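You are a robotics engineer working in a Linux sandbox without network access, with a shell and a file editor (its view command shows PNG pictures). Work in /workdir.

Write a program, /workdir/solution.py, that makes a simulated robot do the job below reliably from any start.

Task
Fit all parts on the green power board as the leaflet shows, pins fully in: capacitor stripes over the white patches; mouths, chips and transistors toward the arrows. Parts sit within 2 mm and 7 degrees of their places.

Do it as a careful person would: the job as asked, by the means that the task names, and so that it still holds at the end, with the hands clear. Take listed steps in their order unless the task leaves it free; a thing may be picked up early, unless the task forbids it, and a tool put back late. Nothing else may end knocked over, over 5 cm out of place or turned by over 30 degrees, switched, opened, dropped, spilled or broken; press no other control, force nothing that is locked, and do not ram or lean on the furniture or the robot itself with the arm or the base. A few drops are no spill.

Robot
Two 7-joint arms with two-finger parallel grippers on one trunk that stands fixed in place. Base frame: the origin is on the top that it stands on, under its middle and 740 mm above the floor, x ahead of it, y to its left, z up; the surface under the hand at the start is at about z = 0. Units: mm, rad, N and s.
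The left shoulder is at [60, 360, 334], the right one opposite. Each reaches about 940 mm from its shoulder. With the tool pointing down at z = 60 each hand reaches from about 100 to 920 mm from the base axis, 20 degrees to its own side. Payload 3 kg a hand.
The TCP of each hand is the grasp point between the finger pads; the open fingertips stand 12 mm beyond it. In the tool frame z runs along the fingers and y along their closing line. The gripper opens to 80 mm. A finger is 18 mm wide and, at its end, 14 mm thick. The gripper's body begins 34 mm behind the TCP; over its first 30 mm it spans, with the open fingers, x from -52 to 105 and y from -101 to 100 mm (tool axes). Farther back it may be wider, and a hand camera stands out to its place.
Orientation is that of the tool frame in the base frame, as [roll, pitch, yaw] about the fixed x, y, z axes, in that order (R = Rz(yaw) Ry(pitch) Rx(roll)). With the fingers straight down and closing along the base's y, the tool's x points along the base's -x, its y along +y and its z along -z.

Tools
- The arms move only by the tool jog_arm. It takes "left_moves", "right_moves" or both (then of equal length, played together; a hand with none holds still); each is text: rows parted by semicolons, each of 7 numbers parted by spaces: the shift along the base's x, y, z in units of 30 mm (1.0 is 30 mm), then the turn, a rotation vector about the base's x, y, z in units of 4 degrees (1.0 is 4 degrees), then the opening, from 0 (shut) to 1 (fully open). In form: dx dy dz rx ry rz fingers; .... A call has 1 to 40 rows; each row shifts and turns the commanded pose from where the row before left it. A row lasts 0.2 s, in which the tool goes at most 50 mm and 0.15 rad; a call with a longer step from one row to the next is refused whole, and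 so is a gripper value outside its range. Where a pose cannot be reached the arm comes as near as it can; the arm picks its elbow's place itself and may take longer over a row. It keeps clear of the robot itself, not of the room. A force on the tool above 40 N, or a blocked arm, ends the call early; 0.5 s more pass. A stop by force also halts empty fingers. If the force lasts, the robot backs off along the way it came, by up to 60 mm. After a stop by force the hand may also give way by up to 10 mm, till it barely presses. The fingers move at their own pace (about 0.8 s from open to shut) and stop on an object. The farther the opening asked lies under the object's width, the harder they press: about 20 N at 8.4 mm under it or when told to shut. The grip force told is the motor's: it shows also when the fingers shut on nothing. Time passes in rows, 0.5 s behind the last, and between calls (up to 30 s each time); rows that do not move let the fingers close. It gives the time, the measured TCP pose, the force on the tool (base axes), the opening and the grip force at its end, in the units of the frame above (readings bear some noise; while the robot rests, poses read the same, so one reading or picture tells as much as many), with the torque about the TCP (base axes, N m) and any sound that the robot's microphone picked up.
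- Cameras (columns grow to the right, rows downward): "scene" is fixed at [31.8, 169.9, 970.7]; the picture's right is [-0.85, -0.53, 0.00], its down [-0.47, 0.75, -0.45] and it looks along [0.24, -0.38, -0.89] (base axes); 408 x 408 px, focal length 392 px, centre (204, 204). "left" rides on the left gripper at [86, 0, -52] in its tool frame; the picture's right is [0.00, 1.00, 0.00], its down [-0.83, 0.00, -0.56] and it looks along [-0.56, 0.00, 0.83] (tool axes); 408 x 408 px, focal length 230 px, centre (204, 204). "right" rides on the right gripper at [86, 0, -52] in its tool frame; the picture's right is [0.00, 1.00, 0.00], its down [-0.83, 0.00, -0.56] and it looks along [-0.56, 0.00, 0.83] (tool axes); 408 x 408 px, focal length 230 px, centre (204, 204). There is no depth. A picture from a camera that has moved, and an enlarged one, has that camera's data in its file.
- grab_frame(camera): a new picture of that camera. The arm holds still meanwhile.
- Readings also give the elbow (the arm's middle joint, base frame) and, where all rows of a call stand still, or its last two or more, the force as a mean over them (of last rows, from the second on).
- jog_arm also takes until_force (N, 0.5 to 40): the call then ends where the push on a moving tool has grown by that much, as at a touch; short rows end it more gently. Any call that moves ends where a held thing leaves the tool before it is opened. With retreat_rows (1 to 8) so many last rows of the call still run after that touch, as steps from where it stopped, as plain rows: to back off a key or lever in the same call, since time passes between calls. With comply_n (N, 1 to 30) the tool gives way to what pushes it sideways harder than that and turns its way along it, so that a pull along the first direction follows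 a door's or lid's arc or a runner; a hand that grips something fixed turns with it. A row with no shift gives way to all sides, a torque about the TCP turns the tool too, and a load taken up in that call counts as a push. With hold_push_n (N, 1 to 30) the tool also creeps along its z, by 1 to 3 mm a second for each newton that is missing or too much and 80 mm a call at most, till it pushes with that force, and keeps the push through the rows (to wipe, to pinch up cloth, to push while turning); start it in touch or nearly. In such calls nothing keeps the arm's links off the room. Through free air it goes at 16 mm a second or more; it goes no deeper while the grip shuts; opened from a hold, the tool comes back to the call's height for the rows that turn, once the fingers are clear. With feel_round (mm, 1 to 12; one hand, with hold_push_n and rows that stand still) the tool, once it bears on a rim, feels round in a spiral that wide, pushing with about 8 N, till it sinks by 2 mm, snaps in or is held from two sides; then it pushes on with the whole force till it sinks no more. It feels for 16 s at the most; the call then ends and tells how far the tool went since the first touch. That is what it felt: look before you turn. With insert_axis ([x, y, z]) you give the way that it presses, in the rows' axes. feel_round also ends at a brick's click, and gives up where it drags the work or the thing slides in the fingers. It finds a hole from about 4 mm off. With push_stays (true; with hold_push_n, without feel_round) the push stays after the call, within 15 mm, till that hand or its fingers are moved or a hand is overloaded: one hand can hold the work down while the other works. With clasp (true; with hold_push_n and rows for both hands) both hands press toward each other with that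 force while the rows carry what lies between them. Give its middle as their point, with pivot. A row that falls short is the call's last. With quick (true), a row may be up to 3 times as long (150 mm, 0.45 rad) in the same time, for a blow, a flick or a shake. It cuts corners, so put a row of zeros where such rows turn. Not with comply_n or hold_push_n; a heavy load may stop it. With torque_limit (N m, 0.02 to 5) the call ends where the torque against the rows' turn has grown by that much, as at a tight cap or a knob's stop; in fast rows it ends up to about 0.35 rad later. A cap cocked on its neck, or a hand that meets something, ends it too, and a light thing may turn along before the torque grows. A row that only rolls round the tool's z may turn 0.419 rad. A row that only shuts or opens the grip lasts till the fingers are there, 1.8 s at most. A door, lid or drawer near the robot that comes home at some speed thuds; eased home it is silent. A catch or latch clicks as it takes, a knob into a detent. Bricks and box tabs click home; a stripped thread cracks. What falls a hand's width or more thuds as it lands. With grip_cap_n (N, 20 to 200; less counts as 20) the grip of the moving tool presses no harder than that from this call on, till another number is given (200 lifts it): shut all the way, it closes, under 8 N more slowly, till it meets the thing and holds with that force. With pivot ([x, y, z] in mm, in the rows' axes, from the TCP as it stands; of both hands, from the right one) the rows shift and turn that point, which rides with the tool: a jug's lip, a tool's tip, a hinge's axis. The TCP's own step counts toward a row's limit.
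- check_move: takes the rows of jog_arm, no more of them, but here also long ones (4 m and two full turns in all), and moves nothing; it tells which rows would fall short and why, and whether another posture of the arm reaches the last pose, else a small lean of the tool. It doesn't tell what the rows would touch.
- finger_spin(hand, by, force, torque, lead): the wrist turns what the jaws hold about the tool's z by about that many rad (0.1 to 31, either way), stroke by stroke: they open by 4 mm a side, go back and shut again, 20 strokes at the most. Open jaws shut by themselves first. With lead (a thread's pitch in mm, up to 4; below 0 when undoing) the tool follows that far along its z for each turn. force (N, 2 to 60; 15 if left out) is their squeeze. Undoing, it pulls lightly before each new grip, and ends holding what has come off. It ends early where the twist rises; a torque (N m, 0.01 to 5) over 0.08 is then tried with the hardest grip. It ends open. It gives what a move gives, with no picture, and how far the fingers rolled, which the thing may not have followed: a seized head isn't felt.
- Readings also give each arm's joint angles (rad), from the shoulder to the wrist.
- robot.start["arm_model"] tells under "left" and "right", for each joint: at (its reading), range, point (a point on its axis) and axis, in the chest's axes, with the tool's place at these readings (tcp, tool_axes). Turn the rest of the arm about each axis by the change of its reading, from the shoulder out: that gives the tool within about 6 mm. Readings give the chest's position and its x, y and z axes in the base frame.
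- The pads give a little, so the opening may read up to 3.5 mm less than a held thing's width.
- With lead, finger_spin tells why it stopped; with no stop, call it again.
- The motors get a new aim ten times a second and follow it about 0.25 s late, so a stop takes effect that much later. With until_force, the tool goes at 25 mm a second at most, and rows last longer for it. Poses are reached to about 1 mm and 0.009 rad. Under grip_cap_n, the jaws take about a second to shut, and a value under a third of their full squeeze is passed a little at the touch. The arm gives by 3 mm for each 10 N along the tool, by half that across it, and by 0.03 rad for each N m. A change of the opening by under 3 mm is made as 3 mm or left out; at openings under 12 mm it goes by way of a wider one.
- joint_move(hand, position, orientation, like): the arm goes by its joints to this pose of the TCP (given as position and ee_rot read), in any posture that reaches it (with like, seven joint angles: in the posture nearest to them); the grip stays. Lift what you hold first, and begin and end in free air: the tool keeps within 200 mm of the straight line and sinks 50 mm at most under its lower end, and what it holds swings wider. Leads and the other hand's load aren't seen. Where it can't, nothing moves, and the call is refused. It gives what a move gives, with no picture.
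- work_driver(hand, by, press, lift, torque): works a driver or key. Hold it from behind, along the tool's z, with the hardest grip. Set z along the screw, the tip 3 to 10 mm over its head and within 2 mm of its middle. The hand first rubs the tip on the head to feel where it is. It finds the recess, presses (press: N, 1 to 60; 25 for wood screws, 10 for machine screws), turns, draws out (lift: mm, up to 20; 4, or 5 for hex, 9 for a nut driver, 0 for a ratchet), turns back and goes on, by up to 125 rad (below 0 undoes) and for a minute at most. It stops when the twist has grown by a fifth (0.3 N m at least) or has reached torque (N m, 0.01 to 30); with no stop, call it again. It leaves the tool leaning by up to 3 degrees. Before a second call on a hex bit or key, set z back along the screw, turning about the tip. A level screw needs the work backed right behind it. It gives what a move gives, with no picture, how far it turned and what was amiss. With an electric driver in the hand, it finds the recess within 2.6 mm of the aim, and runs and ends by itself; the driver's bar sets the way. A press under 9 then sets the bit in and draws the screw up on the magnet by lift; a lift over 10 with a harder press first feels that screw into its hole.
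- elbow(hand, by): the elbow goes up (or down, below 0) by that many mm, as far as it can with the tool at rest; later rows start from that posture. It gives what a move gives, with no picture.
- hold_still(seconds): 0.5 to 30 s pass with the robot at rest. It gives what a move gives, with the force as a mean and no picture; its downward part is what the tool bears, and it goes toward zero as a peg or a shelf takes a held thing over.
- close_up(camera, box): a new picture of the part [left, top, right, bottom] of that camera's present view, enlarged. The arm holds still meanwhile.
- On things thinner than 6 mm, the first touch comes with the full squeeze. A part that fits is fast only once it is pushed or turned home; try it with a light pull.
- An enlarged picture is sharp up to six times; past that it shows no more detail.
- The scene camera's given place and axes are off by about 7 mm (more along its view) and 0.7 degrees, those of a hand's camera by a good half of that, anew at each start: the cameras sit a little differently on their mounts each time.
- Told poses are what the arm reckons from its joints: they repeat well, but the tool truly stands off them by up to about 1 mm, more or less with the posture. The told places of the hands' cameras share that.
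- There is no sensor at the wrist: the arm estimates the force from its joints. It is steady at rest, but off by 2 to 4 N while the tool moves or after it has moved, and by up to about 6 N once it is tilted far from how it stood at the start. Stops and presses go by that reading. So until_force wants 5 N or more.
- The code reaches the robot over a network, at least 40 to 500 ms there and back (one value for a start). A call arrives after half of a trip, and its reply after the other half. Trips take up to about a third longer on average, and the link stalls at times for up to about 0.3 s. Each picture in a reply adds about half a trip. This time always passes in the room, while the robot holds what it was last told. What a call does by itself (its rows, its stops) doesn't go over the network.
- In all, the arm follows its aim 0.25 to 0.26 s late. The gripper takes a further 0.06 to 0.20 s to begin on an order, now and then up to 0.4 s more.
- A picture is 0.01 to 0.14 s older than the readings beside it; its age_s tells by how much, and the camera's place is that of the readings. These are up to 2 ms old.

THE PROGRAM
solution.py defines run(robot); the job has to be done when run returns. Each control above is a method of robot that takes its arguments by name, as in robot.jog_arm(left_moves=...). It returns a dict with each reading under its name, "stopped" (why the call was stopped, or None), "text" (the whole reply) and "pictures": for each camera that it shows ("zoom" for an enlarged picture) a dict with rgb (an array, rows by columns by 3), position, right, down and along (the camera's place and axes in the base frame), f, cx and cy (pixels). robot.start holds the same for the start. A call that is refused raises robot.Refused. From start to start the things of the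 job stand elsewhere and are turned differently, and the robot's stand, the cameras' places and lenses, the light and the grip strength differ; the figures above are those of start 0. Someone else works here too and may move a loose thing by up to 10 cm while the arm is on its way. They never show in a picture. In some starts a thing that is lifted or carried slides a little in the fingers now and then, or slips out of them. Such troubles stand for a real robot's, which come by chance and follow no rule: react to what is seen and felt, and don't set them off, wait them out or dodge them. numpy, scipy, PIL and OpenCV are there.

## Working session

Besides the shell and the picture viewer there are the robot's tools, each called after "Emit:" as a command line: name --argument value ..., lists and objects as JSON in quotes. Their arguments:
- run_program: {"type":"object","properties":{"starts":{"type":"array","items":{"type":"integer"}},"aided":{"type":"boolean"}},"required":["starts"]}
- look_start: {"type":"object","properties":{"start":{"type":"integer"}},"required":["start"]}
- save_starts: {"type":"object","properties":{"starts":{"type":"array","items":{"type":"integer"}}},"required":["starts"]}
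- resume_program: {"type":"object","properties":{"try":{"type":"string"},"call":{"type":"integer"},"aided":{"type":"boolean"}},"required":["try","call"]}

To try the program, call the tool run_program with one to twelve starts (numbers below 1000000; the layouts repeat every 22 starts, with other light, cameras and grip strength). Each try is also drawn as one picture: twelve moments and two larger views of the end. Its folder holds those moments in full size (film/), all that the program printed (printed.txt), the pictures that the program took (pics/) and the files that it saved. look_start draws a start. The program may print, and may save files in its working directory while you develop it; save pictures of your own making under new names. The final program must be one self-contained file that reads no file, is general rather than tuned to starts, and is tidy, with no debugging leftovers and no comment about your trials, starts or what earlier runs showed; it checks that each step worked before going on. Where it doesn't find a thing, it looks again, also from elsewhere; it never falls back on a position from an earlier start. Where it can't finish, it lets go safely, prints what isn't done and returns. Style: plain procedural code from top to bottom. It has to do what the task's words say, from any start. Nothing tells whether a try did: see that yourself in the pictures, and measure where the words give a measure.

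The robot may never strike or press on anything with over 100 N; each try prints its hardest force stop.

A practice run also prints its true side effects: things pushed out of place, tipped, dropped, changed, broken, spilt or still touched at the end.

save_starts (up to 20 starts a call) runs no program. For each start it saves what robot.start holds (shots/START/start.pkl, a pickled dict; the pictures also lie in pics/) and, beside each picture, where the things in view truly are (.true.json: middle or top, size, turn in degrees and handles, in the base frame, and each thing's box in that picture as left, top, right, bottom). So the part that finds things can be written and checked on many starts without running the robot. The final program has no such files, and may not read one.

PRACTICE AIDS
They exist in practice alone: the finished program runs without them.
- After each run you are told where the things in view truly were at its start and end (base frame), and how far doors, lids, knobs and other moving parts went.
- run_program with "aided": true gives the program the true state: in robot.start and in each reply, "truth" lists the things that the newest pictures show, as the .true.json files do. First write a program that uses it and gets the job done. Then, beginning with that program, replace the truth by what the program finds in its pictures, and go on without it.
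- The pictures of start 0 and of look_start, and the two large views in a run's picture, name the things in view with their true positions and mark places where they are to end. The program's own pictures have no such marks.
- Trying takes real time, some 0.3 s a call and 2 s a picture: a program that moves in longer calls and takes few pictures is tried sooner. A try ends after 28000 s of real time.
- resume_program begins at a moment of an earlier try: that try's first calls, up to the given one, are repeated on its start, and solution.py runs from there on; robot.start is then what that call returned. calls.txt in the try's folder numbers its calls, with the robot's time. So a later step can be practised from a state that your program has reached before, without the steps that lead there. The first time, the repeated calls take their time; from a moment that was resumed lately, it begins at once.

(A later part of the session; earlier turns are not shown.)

```bash
cd /workdir && wc src/*.py && cat build.sh && cat dev/e3.py && cat dev/dbg.py
```

```text
    82    351   2357 src/p0_head.py
    57    468   2741 src/p1_data.py
   164   1162   8732 src/p1b_models.py
   113    576   4468 src/p2_arm.py
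   247   1468  10901 src/p3_world.py
   206   1363  11128 src/p4_cam.py
   267   2093  15223 src/p5_fit.py
   194   1147   9229 src/p6_survey.py
   311   2523  17761 src/p7_plan.py
   464   2597  20903 src/p8_act.py
  2105  13748 103443 total
#!/bin/bash
cd /workdir; cat src/p0_head.py src/p1_data.py src/p1b_models.py src/p[2-8]*.py "$@" > solution.py
def run(robot):
    import glob
    if robot.start['t']>1: restore(robot,glob.glob('/workdir/runs/%s/cp%d.pkl'%RESUME)[0])
    else: prepare(robot)
    try:
        for n in NUMBERS:
            if n not in S['fitted']: fit_part(n)
        S['tag']='end'
        for x,e in ((-60,90),(60,90),(-60,55),(60,55)): look(carry(S['board'],[x,0,35]),85,[(230,e)]+FROM_NEAR)
        for h in HANDS: park(h)
    except Exception: log(_tb.format_exc()); print(_tb.format_exc()[-500:])
    checkpoint(); print('missing',[n for n in NUMBERS if n not in S['fitted']],'cpu',round(_t.process_time()))
NUMBERS=list(range(19))

import time as _t, pickle as _pk, collections as _co, traceback as _tb, re as _re, zlib as _z
np.set_printoptions(precision=2,suppress=True,linewidth=160)
_T=_co.defaultdict(lambda:[0,0.]); _LOG=open('log.txt','w'); _PF=open('pics.pkl','wb'); _EF=open('ev.pkl','wb'); _D=[0]; _NP=[0]; _CNT=_co.Counter()
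_NAMES={'blue relay':'relay','yellow film capacitor':'film capacitor','large transformer':'transformer','red control card':'control card'}
def log(*a): print('%4d %4.0f'%(S.get('calls',0),S['reading']['t']),' '*_D[0],*a,file=_LOG,flush=True)
_command=command
def command(name,**k):
    t=_t.time(); held=dict(S['held'])
    try: r=_command(name,**k); S['calls']=S.get('calls',0)+1
    except S['robot'].Refused as e:
        log('REFUSED',name,k.get('hand'),np.round(k.get('position',0)),str(e)[:70]); raise
    finally: _T[name][0]+=1; _T[name][1]+=_t.time()-t
    if r.get('truth') is not None: S['truth']=r['truth']
    if r.get('stopped') and 'as much as was asked' not in r['stopped']:
        log('STOP',name,S.get('tag'),r['stopped'][:110],tool('left')[:3,3].round(),tool('right')[:3,3].round()); _CNT['STOP']+=1
    if held!=S['held']: log('LOST',S.get('tag'),held,S['lost at'][0].round()); _CNT['LOST']+=1
    m=_re.search(r'[^.\n]*(thud|sound|click|crack)[^.\n]*',r.get('text',''))
    if m: log('SOUND',m.group(0)[:120]); _CNT['SOUND']+=1
    return r
_photograph=photograph
def photograph(hand,target,radius):
    v=_photograph(hand,target,radius); v['n']=_NP[0]; _NP[0]+=1
    d={k:x for k,x in v.items() if k not in('bare','pads')}
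    _pk.dump(dict(d,rgb=cv2.imencode('.png',v['rgb'].round().astype(np.uint8))[1],truth=S.get('truth'),target=np.array(target),tag=S.get('tag'),call=S['calls'],joints={h:joints(h) for h in HANDS},tools={h:tool(h) for h in HANDS},gaps={h:gap(h) for h in HANDS},fitted=list(S['fitted'])),_PF); _PF.flush(); return v
def _slim(x):
    if isinstance(x,dict): return {k:_slim(v) for k,v in x.items() if k not in('rgb','bare','pads')}
    if isinstance(x,(list,tuple)): return [_slim(v) for v in x[:6]]
    return x
def _true(kind,p):
    c=[(np.linalg.norm(np.array(x['centre'])[:2]-p[:2]),i) for i,x in enumerate(S.get('truth') or []) if _NAMES.get(x['name'],x['name'])==kind and 'centre' in x]
    return (min(c)[0],S['truth'][min(c)[1]]) if c else (None,None)
def _say(x):
    if isinstance(x,dict) and 'score' in x:
        return '<%s %s t%.0f s%.0f c%.2f e%.2f p%.2f>'%(x['kind'][:7],' '.join('%.0f'%v for v in middle_of(x)),angle(x['pose'][:3,2],[0,0,1]),x['score'],x['colours'],x['edges'],x.get('pins',0))
    if isinstance(x,dict) and 'width' in x: return '{%s %s w%.0f%s c%.1f %s sl%.0f cl%.0f}'%(x.get('hand')[0],x.get('use','B')+'R'*bool(x.get('rough')),x['width'],'+%.0f'%(x['opening']-x['width']) if 'opening' in x else '',x['cost'],' '.join('%.1f'%v for v in x['pose'][:3,3]),angle(x['pose'][:3,2],[0,0,-1]),np.degrees(np.arctan2(-x['pose'][0,1],x['pose'][1,1])))
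    if isinstance(x,dict) and 'camera' in x: return 'pic%d'%x['n']
    if isinstance(x,np.ndarray): return '('+' '.join('%.0f'%v for v in (x[:3,3] if x.shape==(4,4) else x.ravel()))+')'
    if isinstance(x,(list,tuple)): return '['+' '.join(_say(v) for v in x[:3])+']' if len(x)<5 and not(x and isinstance(x[0],dict) and 'score' in x[0]) else '[%d %s]'%(len(x),_say(x[0]))
    return str(x)
def _wrap(name,args=(),tag=False,only=None,extra=None):
    f=globals()[name]
    def g(*a,**k):
        old=S.get('tag'); t=_t.process_time(); c=S.get('calls',0); n=_NP[0]
        if tag: S['tag']=name
        _D[0]+=1
        try: r=f(*a,**k)
        finally: _D[0]-=1; S['tag']=old
        if only is None or only(r):
            _CNT[name]+=1
            log(name,*[_say(a[i]) for i in args],'->',_say(r),extra(a,r) if extra else '','p%d-%d'%(n,_NP[0]-1) if _NP[0]>n else '','cpu%.0f'%(_t.process_time()-t) if _t.process_time()-t>8 else '')
            _pk.dump((name,_slim(a),_slim(r),c,S.get('calls',0),list(S['fitted']),n,_NP[0]),_EF); _EF.flush()
        return r
    globals()[name]=g
def _vs(f):
    d,x=_true(f['kind'],middle_of(f))
    return '' if d is None else 'T:d%.0f dz%.0f t%d'%(d,carry(f['pose'],MODELS[f['kind']]['middle']-[0,0,2.2])[2]-x['centre'][2],x.get('tilt',-1))
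_gaps=lambda a,r:'g%.1f/%.1f'%(gap('left'),gap('right'))
_wrap('examine',(0,),True,extra=lambda a,r:_vs(r[0][0]) if r else _vs(a[0]))
_wrap('look_again',(),True,extra=lambda a,r:_vs(r or a[1][0]))
for _n,_a in (('take_hold',()),('pry',()),('hand_over',()),('inspect',())): _wrap(_n,_a,True,extra=_gaps)
_wrap('foam_follows',(),True,extra=lambda a,r:'F%s'%np.round(S['reading'][a[0]+'_wrist_force']).astype(int)); _wrap('foam_shift')
for _n,_a in (('survey',()),('scan',(0,)),('scan_board',()),('slide',(1,)),('put_down',()),('set_in',(2,)),('sight_place',()),('peck',()),('calibrate',(0,)),('has_slipped',())): _wrap(_n,_a,True)
for _n,_a in (('make_room',(0,)),('measure_held',(2,)),('own_fit',()),('seating_grips',(0,)),('sits',(0,1))): _wrap(_n,_a)
_wrap('choose_grip',(),only=lambda r:_D[0]<2 and S.get('tag')!='put_down')
for _n,_a in (('travel',(0,1)),('meet',(0,)),('meeting',()),('rest_spot',()),('seatable',()),('look',(0,)),('park',(0,)),('convincing',())): _wrap(_n,_a,only=lambda r,_n=_n:(r is None or r is False or r is np.False_) and _n!='convincing')
_follow=follow
def follow(hand,poses,step=42.,**o):
    r=_follow(hand,poses,step,**o)
    if S.get('tag') in('slide','pry') or not r: log('follow',hand[0],r,'M%.2f'%np.linalg.norm(S['reading'][hand+'_moment']),o.get('until_force',''),'off',difference(poses[-1],tool(hand))[:3].round(1),'F',S['reading'][hand+'_wrist_force'],'' if r or S['reading']['stopped'] else ' '.join(_re.findall(r'[^.\n]*(?:short|would meet|reach)[^.\n]*',S['reading']['text']))[:140])
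    return r
def _verdict(n):
    kind=PLACES[n][0]; P=S['board']@place_pose(n); d,x=_true(kind,P[:3,3])
    if d is None or d>20: return None,'?'
    m=180 if kind in EITHER_WAY else 360; e=(x['yaw']-np.degrees(np.arctan2(P[1,0],P[0,0]))+m/2)%m-m/2
    return d<3 and abs(e)<7 and x['tilt']<5 and x['foot_top_z'][0]<19.5,'d%.1f y%.0f t%d z%d'%(d,e,x['tilt'],x['foot_top_z'][0])
_confirm=confirm
def confirm(n,hand=None):
    S['tag']='confirm'; r=_confirm(n,hand); S['tag']=None; ok,text=_verdict(n); log('CONFIRM',n,r,'truth',ok,text)
    if ok is not None and ok!=r: _CNT['wrong verdict %d'%n]+=1
    return r if not TRUST_TRUTH or not S.get('truth') else (r or ok is not False) if ok is not False or r else False
def checkpoint():
    keep={k:v for k,v in S.items() if k not in('robot','reading','heights','furniture','truth')}
    open('cp%d.pkl'%S['calls'],'wb').write(_z.compress(_pk.dumps(keep),1))
_locate=locate
def locate(kind):
    checkpoint(); log('--- locate',kind); return _locate(kind)
_fit_part=fit_part
def fit_part(n):
    t=S['reading']['t']; c=_CNT.copy(); log('=====',n,PLACES[n][0]); r=_fit_part(n); d=_CNT-c
    log('RESULT',n,r,'%.0fs'%(S['reading']['t']-t),' '.join('%s%d'%(k,d[k]) for k,lim in(('examine',1),('pry',0),('slide',0),('put_down',0),('inspect',1),('peck',1),('survey',0),('LOST',0),('STOP',0),('travel',0)) if d[k]>lim)); return r
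def restore(robot,path):
    S.update(_pk.loads(_z.decompress(open(path,'rb').read()))); S.update(robot=robot,reading=robot.start); f,c=S['foam'],S['clutter']
    map_furniture(); S.update(foam=f,clutter=c); map_heights()
TRUST_TRUTH=True
```

```bash
cd /workdir && cat src/p8_act.py
```

```text
# ---------------------------------------------------------------- taking a part up

def set_fingers(hand, opening):
    S["opening"][hand] = min(opening, 80)
    command("jog_arm", **{hand + "_moves": row(np.zeros(6), S["opening"][hand])})


def holds(hand, grip):
    """Whether the shut fingers stand about as wide as the part is."""
    if grip.get("rough"):
        return gap(hand) > 5
    return max(grip["width"] - 3.6, 0.7) < gap(hand) < max(grip["width"] + 3, 8)


def let_go(hand, spare):
    S["held"][hand] = None
    set_fingers(hand, max(gap(hand) + 2 + spare, 13))


def mark_covered(kind, pose):
    footprint = np.zeros(MAP_SIZE, np.float32)
    draw_part(footprint, kind, shift(0, 0, 5) @ pose)
    S["clutter"][(footprint > 0) & (S["furniture"] == 0)] = TALLEST
    map_heights()


def remember(kind, pose, first=True):
    """Notes a loose part, as the first or last of its kind to be looked at, and as a thing in the way."""
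    rank = 0 if first else sum(not fit["rival"] and quality(fit) > 1 for fit in S["seen"])
    S["seen"].insert(rank, dict(kind=kind, pose=pose, score=500, colours=1, edges=1, rival=False))
    mark_covered(kind, pose)


def look_again(hand, fits, far):
    """The part's fit to a picture from far and a new one by the hand over it, or None if it is gone."""
    kind = fits[0]["kind"]
    views = [dict(far, slack=np.eye(3)), photograph(hand, middle_of(fits[0]), 36)]
    fit = best_twin(max((refine(kind, fit["pose"], views) for fit in fits), key=merit), views, 5)
    grounded = set_down(kind, fit["pose"], views[1]["camera"][:3, 3])
    if abs(grounded[2, 3] - fit["pose"][2, 3]) < 5:
        fit = refine(kind, grounded, views, (2, 1.2, 0.7), fit["wobble"], (4, 4, 0.15, 0.3, 0.3, 0.3))
    near = judge(kind, fit["pose"], views[1:])
    return fit if near["edges"] + 0.25 * near["colours"] > 0.27 else None


def close_in(fits, view, seating, failed):
    """Brings a hand over a part and looks again from there; gives the grip, or None, and the part's pose."""
    kind, pose, ready, looks = fits[0]["kind"], fits[0]["pose"], None, 0
    for _ in range(9):
        grip = choose_grip(kind, pose, seating, failed, ready)
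        if grip is None:
            break
        hand, T = grip["hand"], back(pose @ grip["pose"], STANDOFF)
        near = hand == ready and (apart(tool(hand), T)[1] < 35 or looks > 2)
        work_with(hand)
        if not travel(hand, T):
            failed.append((hand, pose @ grip["pose"]))
            continue
        set_fingers(hand, grip["opening"])
        if near:
            return grip, pose
        fits = [look_again(hand, fits, view)]
        if fits[0] is None:
            if setbacks(pose) > 1:
                failed.append((hand, pose @ grip["pose"]))
            break
        pose, ready, looks = fits[0]["pose"], hand, looks + 1
    return None, pose


def setbacks(pose):
    """Counts one more try that came to nothing at this pose, and gives their number."""
    S["setbacks"].append(pose)
    return sum(apart(pose, other)[0] < 8 for other in S["setbacks"])


def take_hold(grip, kind, pose):
    """Moves in from the standoff and shuts the fingers; tells whether they hold the part."""
    hand, T = grip["hand"], pose @ grip["pose"]
    follow(hand, [T], step=5, until_force=12)
    if apart(tool(hand), T)[0] < 2.5:
        set_fingers(hand, 0)
        if holds(hand, grip):
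            S["held"][hand] = kind
            return True
        set_fingers(hand, grip["opening"])
    follow(hand, [back(T, STANDOFF)], step=15)
    return False


def pry(grip):
    """Draws a held part out of the foam by tilting the hand over a fingertip that stands on it."""
    hand, fulcrum = grip["hand"], grip["fulcrum"]
    T = S["aim"][hand]
    limit = 0.07 * np.linalg.norm((fulcrum - T[:3, 3])[:2])  # the torque at which the fingertip bears 70 N
    for _ in range(4):
        left = np.arange(apart(T, tool(hand))[1], grip["degrees"], 0.8)
        if len(left) < 3 or follow(hand, [shift(0, 0, -4) @ tilted(T, fulcrum, d) for d in left], 1.5, torque_limit=limit):
            break


def foam_shift(before, after):
    """How far the foam round the hand goes along with it between two pictures: near 0 not at all, near 1 wholly."""
    ground = on_level(before, pixel_grid(before), FOAM_TOP)
    there = project(after, ground)
    clear = 1 - cv2.dilate(things_in(before) & things_in(after), disc(4))
    near = np.linalg.norm(ground - before["tool"][:3, 3], axis=2) < 80
    near &= (clear & sample(clear, there, cv2.BORDER_CONSTANT)) > 0
    first, second = (likeness(cv2.GaussianBlur(view["rgb"], (0, 0), 1.5), "foam") > 0.5 for view in (before, after))
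    unlike_bench = (first != (sample(second.astype(np.uint8), there) > 0))[near].sum()
    return unlike_bench / (unlike_bench + (first != second)[near].sum() + 1)


def foam_follows(hand):
    """Lifts the held part a little and moves it aside; tells whether the foam goes along."""
    T, views = shift(0, 0, 10) @ S["aim"][hand], []
    asides = [shift(*S["board"][:3, :3] @ [x, y, 3]) @ T for x, y in arc(17, start=45, step=90)]
    for P in (T, max(asides, key=lambda P: min(hand_room(P, gap(hand), 6), 5) - 9 * (effort(hand, [P]) is None))):
        follow(hand, [P], step=4)
        views.append(photograph(hand, P[:3, 3], 200))
    if foam_shift(*views) < 0.5:
        return False
    follow(hand, [T, shift(0, 0, -7) @ T], step=4)
    return True


def lift(grip, kind, pose):
    """Raises a part that the fingers have shut on; tells whether the hand has it, and nothing else with it."""
    hand = grip["hand"]
    if grip["use"] == "pry":
        pry(grip)
    if sticks_in_foam(kind, pose) and foam_follows(hand):
        let_go(hand, RELEASE)
    follow(hand, [shift(0, 0, 6) @ S["aim"][hand], lifted(S["aim"][hand])], step=12)
    S.pop("lost at", None)
    return bool(S["held"][hand])


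def slide(grip, pose):
    """Presses lightly on a part with the shut fingers and draws it out of a tight spot; gives its new pose."""
    hand, T = grip["hand"], pose @ grip["pose"]
    follow(hand, [back(T, 6)], step=10, until_force=15)
    follow(hand, [shift(0, 0, -3) @ T], step=1, until_force=9)
    start = tool(hand)
    follow(hand, [shift(*grip["way"]) @ S["aim"][hand]], step=4, until_force=20)
    pose = shift(*(tool(hand) - start)[:2, 3], 0) @ pose
    follow(hand, [shift(0, 0, 8) @ S["aim"][hand], lifted(S["aim"][hand])], step=12)
    return pose


def fetch(fits, view, seating, failed):
    """Takes up a part and gives the grip; or else tries to make it easier to take up, and gives None."""
    kind = fits[0]["kind"]
    grip, pose = close_in(fits, view, seating, failed)
    if grip is None:
        remember(kind, pose, first=False)
        if seating and setbacks(pose) > 2:
            make_room(carry(pose, MODELS[kind]["middle"]))
            failed.clear()
        return None
    hand, T = grip["hand"], pose @ grip["pose"]
    if grip["use"] == "slide":
        pose = slide(grip, pose)
    elif take_hold(grip, kind, pose) and lift(grip, kind, pose):
        return grip
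    failed.append((hand, T))
    remember(kind, pose)
    return None


def make_room(spot):
    """Moves the nearest other loose part away from a spot."""
    near = [fit for fit in S["seen"] if lies_near(fit, spot, 110) and not lies_near(fit, spot, 12) and not fit["rival"]]
    for candidate in sorted(near, key=lambda fit: np.linalg.norm(middle_of(fit) - spot))[:3]:
        found = examine(candidate)
        grip = found and fetch(*found, [], [])
        if grip:
            put_down(grip, candidate["kind"], [])
            return


def put_down(grip, kind, seating):
    """Leaves the held part on free ground or, if there is no way to any, on what is under it."""
    hand, bumps = grip["hand"], 0
    work_with(hand)
    for wish in (seating, seating, [], []):
        T, pose = S["held"][hand] and rest_spot(hand, kind, grip, wish) or (None, None)
        if T is not None and travel(hand, shift(0, 0, STANDOFF) @ T):
            if follow(hand, [shift(0, 0, 14) @ T], step=12, until_force=12):
                follow(hand, [shift(0, 0, 0.3) @ T], step=2, until_force=7)
            if tool(hand)[2, 3] < T[2, 3] + 7 or bumps:
                break
            bumps += 1
            follow(hand, [shift(0, 0, STANDOFF) @ T], step=15)
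        if T is not None:
            mark_covered(kind, pose)
    else:
        follow(hand, [placed(S["aim"][hand], [*S["aim"][hand][:2, 3], 15])], step=4, until_force=7)
    if S["held"][hand]:
        pose = tool(hand) @ inverse(grip["pose"])
        let_go(hand, SPARE)
        remember(kind, pose)
    follow(hand, [back(S["aim"][hand], STANDOFF)], step=15)


# ---------------------------------------------------------------- the part in the hand

def held_view(holder, camera, kind, grip):
    """A picture of the held part by either hand's camera, in the frame of the tool that holds it."""
    view = photograph(camera, carry(tool(holder) @ inverse(grip["pose"]), MODELS[kind]["middle"]), 33)
    T = inverse(tool(holder))
    return dict(view, camera=T @ view["camera"], blinds=[(T @ B, pack) for B, pack in view["blinds"]],
                slack=T[:3, :3] * (camera != holder), up=T[:3, 2])


def measure_held(kind, grip, views):
    """The grip as the pictures show it, or None if they don't show the part in the fingers."""
    guess, trust = inverse(grip["pose"]), (3, 1, 3, 0.1, 0.3, 0.3)
    fit = refine(kind, guess, views, trust=trust)
    if fit["edges"] < 0.45:
        slips = [shift(x, 0, z + 6) @ turn("y", degrees) @ shift(0, 0, -6) @ guess
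                 for x, z in ((0, 0), (5, 0), (-5, 0), (0, 5), (0, -5)) for degrees in (0, -20, 20, -40, 40)]
        slips = sorted((refine(kind, T, views, (3, 2), trust=trust) for T in slips), key=lambda f: -f["score"])
        fit = max(fit, refine(kind, slips[0]["pose"], views, trust=trust), key=lambda f: f["score"])
    fit = best_twin(fit, views, 10, (0,), trust=trust)
    return dict(grip, pose=inverse(fit["pose"])) if convincing(fit) else None


def meet(holder, grip, other_pose):
    """Brings the held part to where the other hand can get to this pose on it, and that hand near."""
    other = OTHER[holder]
    station = meeting({holder: grip["pose"], other: other_pose}) if S["held"][holder] else None
    if station is None:
        return False
    if apart(S["aim"][holder], station @ grip["pose"])[1] > 20 or apart(S["aim"][holder], station @ grip["pose"])[0] > 30:
        work_with(holder)
    return travel(holder, station @ grip["pose"]) and S["held"][holder] and travel(other, back(station @ other_pose, APPROACH))


def hand_over(grip, kind, seating):
    """Passes the part to the other hand. Gives the grip of whichever hand had it last."""
    giver, taker = grip["hand"], OTHER[grip["hand"]]
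    taking = best_taking(grip, seating)
    for _ in range(4):
        if taking is None or not meet(giver, grip, taking["pose"]):
            break
        S["opening"][taker] = taking["width"] + SPARE
        follow(taker, [back(S["aim"][taker], STANDOFF - APPROACH)], step=20)
        measured = measure_held(kind, grip, [held_view(giver, camera, kind, grip) for camera in HANDS])
        if measured:
            grip, pose = measured, tool(giver) @ inverse(measured["pose"])
            taking = best_taking(grip, seating, inverse(pose) @ tool(taker))
            if taking and apart(tool(taker), pose @ taking["pose"])[1] < 30:
                S["opening"][taker] = taking["width"] + SPARE
                follow(taker, [back(pose @ taking["pose"], 25)], step=12)
                if take_hold(dict(taking, opening=taking["width"] + SPARE), kind, pose):
                    let_go(giver, SPARE - 2)
                    follow(giver, [back(S["aim"][giver], 30), back(S["aim"][giver], APPROACH)], step=20)
                    return taking
        follow(taker, [back(S["aim"][taker], APPROACH - STANDOFF)], step=20)
        if not measured:
            break
    return grip


def inspect(grip, kind):
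    """Shows the held part to the other hand's camera from two sides; gives the true grip, or None."""
    holder, viewer = grip["hand"], OTHER[grip["hand"]]
    foot = inverse(grip["pose"])[2, 3]
    poses = [shift(0, 0, foot + 12) @ turn("x", 180) @ turn("z", side) @ turn("y", -100) @ DOWN @ shift(0, 0, -45)
             for side in range(0, 360, 15)]
    near = inverse(tool(holder)) @ tool(viewer)
    for V in [min(poses, key=lambda V: apart(V, near)[1])] * int(np.linalg.norm(near[:3, 3]) < 200) + poses[6::12] + poses[::12]:
        if meet(holder, grip, grip["pose"] @ V):
            break
    else:
        return None
    S["opening"][viewer] = 60
    follow(viewer, [back(S["aim"][viewer], -APPROACH)], step=30)
    views = [held_view(holder, camera, kind, grip) for camera in (holder, viewer)]
    ends = S["arms"][holder]["range"][6]
    roll = -150 if joints(holder)[6] > ends.mean() else 150
    follow(holder, [S["aim"][holder] @ turn("z", roll * k) for k in (0.5, 1)])
    views.append(held_view(holder, viewer, kind, grip))
    follow(viewer, [back(S["aim"][viewer], APPROACH)], step=30)
    measured = S["held"][holder] and measure_held(kind, grip, views)
    return dict(measured, seen=own_fit(kind, measured, views[0]), gap=gap(holder)) if measured else None


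def own_fit(kind, grip, view):
    """The part's pose in the hand as that hand's camera alone has it."""
    return refine(kind, inverse(grip["pose"]), [view], (2, 1.2, 0.7), trust=(0.5, 0.5, 0.5, 0.02, 0.02, 0.02))


# ---------------------------------------------------------------- setting a part into its place

def sight_place(hand, number, grip):
    """The place's pose as this arm reckons it here, from the rings round its holes."""
    board = S["board of"][hand]
    place = board @ place_pose(number)
    hover = shift(0, 0, HOVER) @ place @ grip["pose"]
    aside = (place[:3, 3] - (hover @ S["mount"][hand])[:3, 3]) * [1, 1, 0]
    free = [n for n in range(len(PLACES)) if n not in S["fitted"]]
    expected = carry(board, holes(free))
    expected = expected[np.linalg.norm(expected - place[:3, 3], axis=1) < 45]
    for share in (0.9, 0.6, 0.3, 0):
        T = shift(*aside * share + [0, 0, 12]) @ hover
        row = project(dict(S["lens"][hand], camera=T @ S["mount"][hand]), place[:3, 3])[1]
        if (row > 35 and hand_is_clear(hand, T, 6) or share == 0) and effort(hand, [T]) is not None and travel(hand, T):
            rings = find_rings(photograph(hand, place[:3, 3], 42), place[:3, 3], 50)
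            i, j = pair_up(expected, rings, 3.5, 0.7)
            if len(i):
                return shift(*(rings[j] - expected[i]).mean(0)) @ place
    return place


def settle(hand, T):
    """Moves to a pose and takes out what the joints' play leaves over."""
    follow(hand, [T], step=12)
    for _ in range(2):
        error = (T[:3, 3] - tool(hand)[:3, 3]) * [1, 1, 0]
        if np.linalg.norm(error) > 0.25:
            follow(hand, [shift(*0.8 * error) @ S["aim"][hand]])


def peck(hand, seat):
    """Lowers the part till it touches, at spot after spot, until its pins go in; tells whether they did."""
    offsets = [(0, 0), *arc(0.9, step=60, end=300), *arc(1.7, start=15, step=30)]
    for x, y in offsets:
        T = shift(x, y, 0) @ seat
        follow(hand, [placed(T, [*S["aim"][hand][:2, 3], T[2, 3] + PIN_LENGTH + 2])])
        settle(hand, shift(0, 0, PIN_LENGTH + 2) @ T)
        for force in (6, 9):
            follow(hand, [placed(T, [*S["aim"][hand][:2, 3], T[2, 3] - 2.5])], step=1, until_force=force)
            height = tool(hand)[2, 3] - seat[2, 3]
            if height < 1 or PIN_LENGTH - 1.5 < height < PIN_LENGTH + 0.5:
                break
        if height < 2 or not S["held"][hand]:
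            return height < 2
    return False


def has_slipped(grip, kind, distance, degrees):
    """Whether the hand's own camera shows the part otherwise than when it was measured."""
    hand = grip["hand"]
    if not S["held"][hand] or abs(gap(hand) - grip["gap"]) > 1:
        return True
    now = own_fit(kind, grip, held_view(hand, hand, kind, grip))
    moved, turned = apart(grip["seen"]["pose"], now["pose"])
    return moved > distance or turned > degrees or now["edges"] < 0.5 * grip["seen"]["edges"]


def set_in(grip, kind, number):
    """Takes the held part to its place and lowers it in; tells whether it went in."""
    hand = grip["hand"]
    work_with(hand)
    seat = sight_place(hand, number, grip) @ grip["pose"]
    if not S["held"][hand] or not travel(hand, shift(0, 0, HOVER) @ seat) or has_slipped(grip, kind, 0.8, 2.5):
        return False
    done = follow(hand, [shift(0, 0, 14) @ seat], step=8, until_force=12) and peck(hand, seat) and not has_slipped(grip, kind, 2, 7)
    if done:
        let_go(hand, RELEASE - 1)
    follow(hand, [shift(0, 0, HOVER + 6 + seat[2, 3] - S["aim"][hand][2, 3]) @ S["aim"][hand]], step=12)
    return done


def seatable(grip, number):
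    """The measured grip, or the same on the part turned round where that is as good, if it can seat the part."""
    for degrees in (0, 180) if PLACES[number][0] in EITHER_WAY else (0,):
        flip = turn("z", degrees)
        turned = dict(grip, pose=flip @ grip["pose"], seen=dict(grip["seen"], pose=grip["seen"]["pose"] @ flip))
        if seat_effort(grip["hand"], number, turned) is not None:
            return turned
    return None


def deliver(grip, number, seating):
    """Sets a held part into its place and gives the hand that did it; or else puts the part down and gives None."""
    kind = PLACES[number][0]
    if grip["use"] == "hand over":
        grip = hand_over(grip, kind, seating)
    for _ in range(4 if grip["use"] == "seat" else 0):
        measured = S["held"][grip["hand"]] and inspect(grip, kind)
        if not measured:
            break
        grip = seatable(measured, number)
        if grip is None:
            grip = measured
            break
        if set_in(grip, kind, number):
            return grip["hand"]
    if S["held"][grip["hand"]]:
        put_down(grip, kind, seating)
    return None


# ---------------------------------------------------------------- the job

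def sits(number, view):
    """Whether a picture shows the part fully down in its place and the right way round."""
    kind, board = PLACES[number][0], S["board of"][view["hand"]]
    place = board @ place_pose(number)
    others = [(board @ place_pose(n), MODELS[PLACES[n][0]]["pack"]) for n in S["fitted"] if n != number]
    view = dict(view, blinds=view["blinds"] + [(T, pack) for T, pack in others if apart(T, place)[0] < 75])
    fit = refine(kind, place, [view], trust=(0.15, 0.15, 3, 0.03, 0.03, 0.03))
    turned = judge(kind, fit["pose"] @ turn("z", 180), [view])
    moved, tilted = apart(fit["pose"], place)
    return convincing(fit) and moved < 2 and tilted < 6 and turned["score"] < fit["score"] + 10


def confirm(number, hand=None):
    """Whether a part sits in its place, as the hand over it or a camera from one of several sides shows."""
    middle = carry(S["board"] @ place_pose(number), MODELS[PLACES[number][0]]["middle"])
    if hand and sits(number, photograph(hand, middle, 36)):
        return True
    for stand in ((150, 65), (170, 90), (190, 50)):
        view = look(middle, 36, [stand] + FROM_NEAR)
        if view and sits(number, view):
            return True
    return False


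def fit_part(number):
    """Finds a part for this place and fits it, starting over where a step goes wrong."""
    kind, failed, seating = PLACES[number][0], [], seating_grips(number)
    for _ in range(16 if seating else 0):
        found = locate(kind)
        if found is None:
            break
        grip = fetch(*found, seating, failed)
        hand = grip and deliver(grip, number, seating)
        if hand:
            S["fitted"].append(number)
            map_heights()
            if confirm(number, hand):
                return True
            S["fitted"].remove(number)
            S["lost at"] = [(S["board"] @ place_pose(number))[:3, 3]] * 2
            remember(kind, S["board"] @ place_pose(number))
    return False


def prepare(robot):
    """Finds the board, learns the cameras' mounts and looks over the bench."""
    S.update({"robot": robot, "reading": robot.start, "working": "right", "fitted": [], "seen": [], "setbacks": []})
    S.update(held={hand: None for hand in HANDS}, aim={hand: tool(hand) for hand in HANDS},
             opening={hand: gap(hand) for hand in HANDS})
    read_arm_model()
    read_mounts()
    for hand in HANDS:
        park(hand)
    if not find_board():
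        return False
    S["board of"] = {hand: S["board"] for hand in HANDS}
    map_furniture()
    map_heights()
    for hand in HANDS[::-1]:
        calibrate(hand)
    S["board"] = S["board of"]["right"]
    map_furniture()
    map_heights()
    survey(list(SHAPES), SURVEY, FROM_ABOVE)
    return True
```

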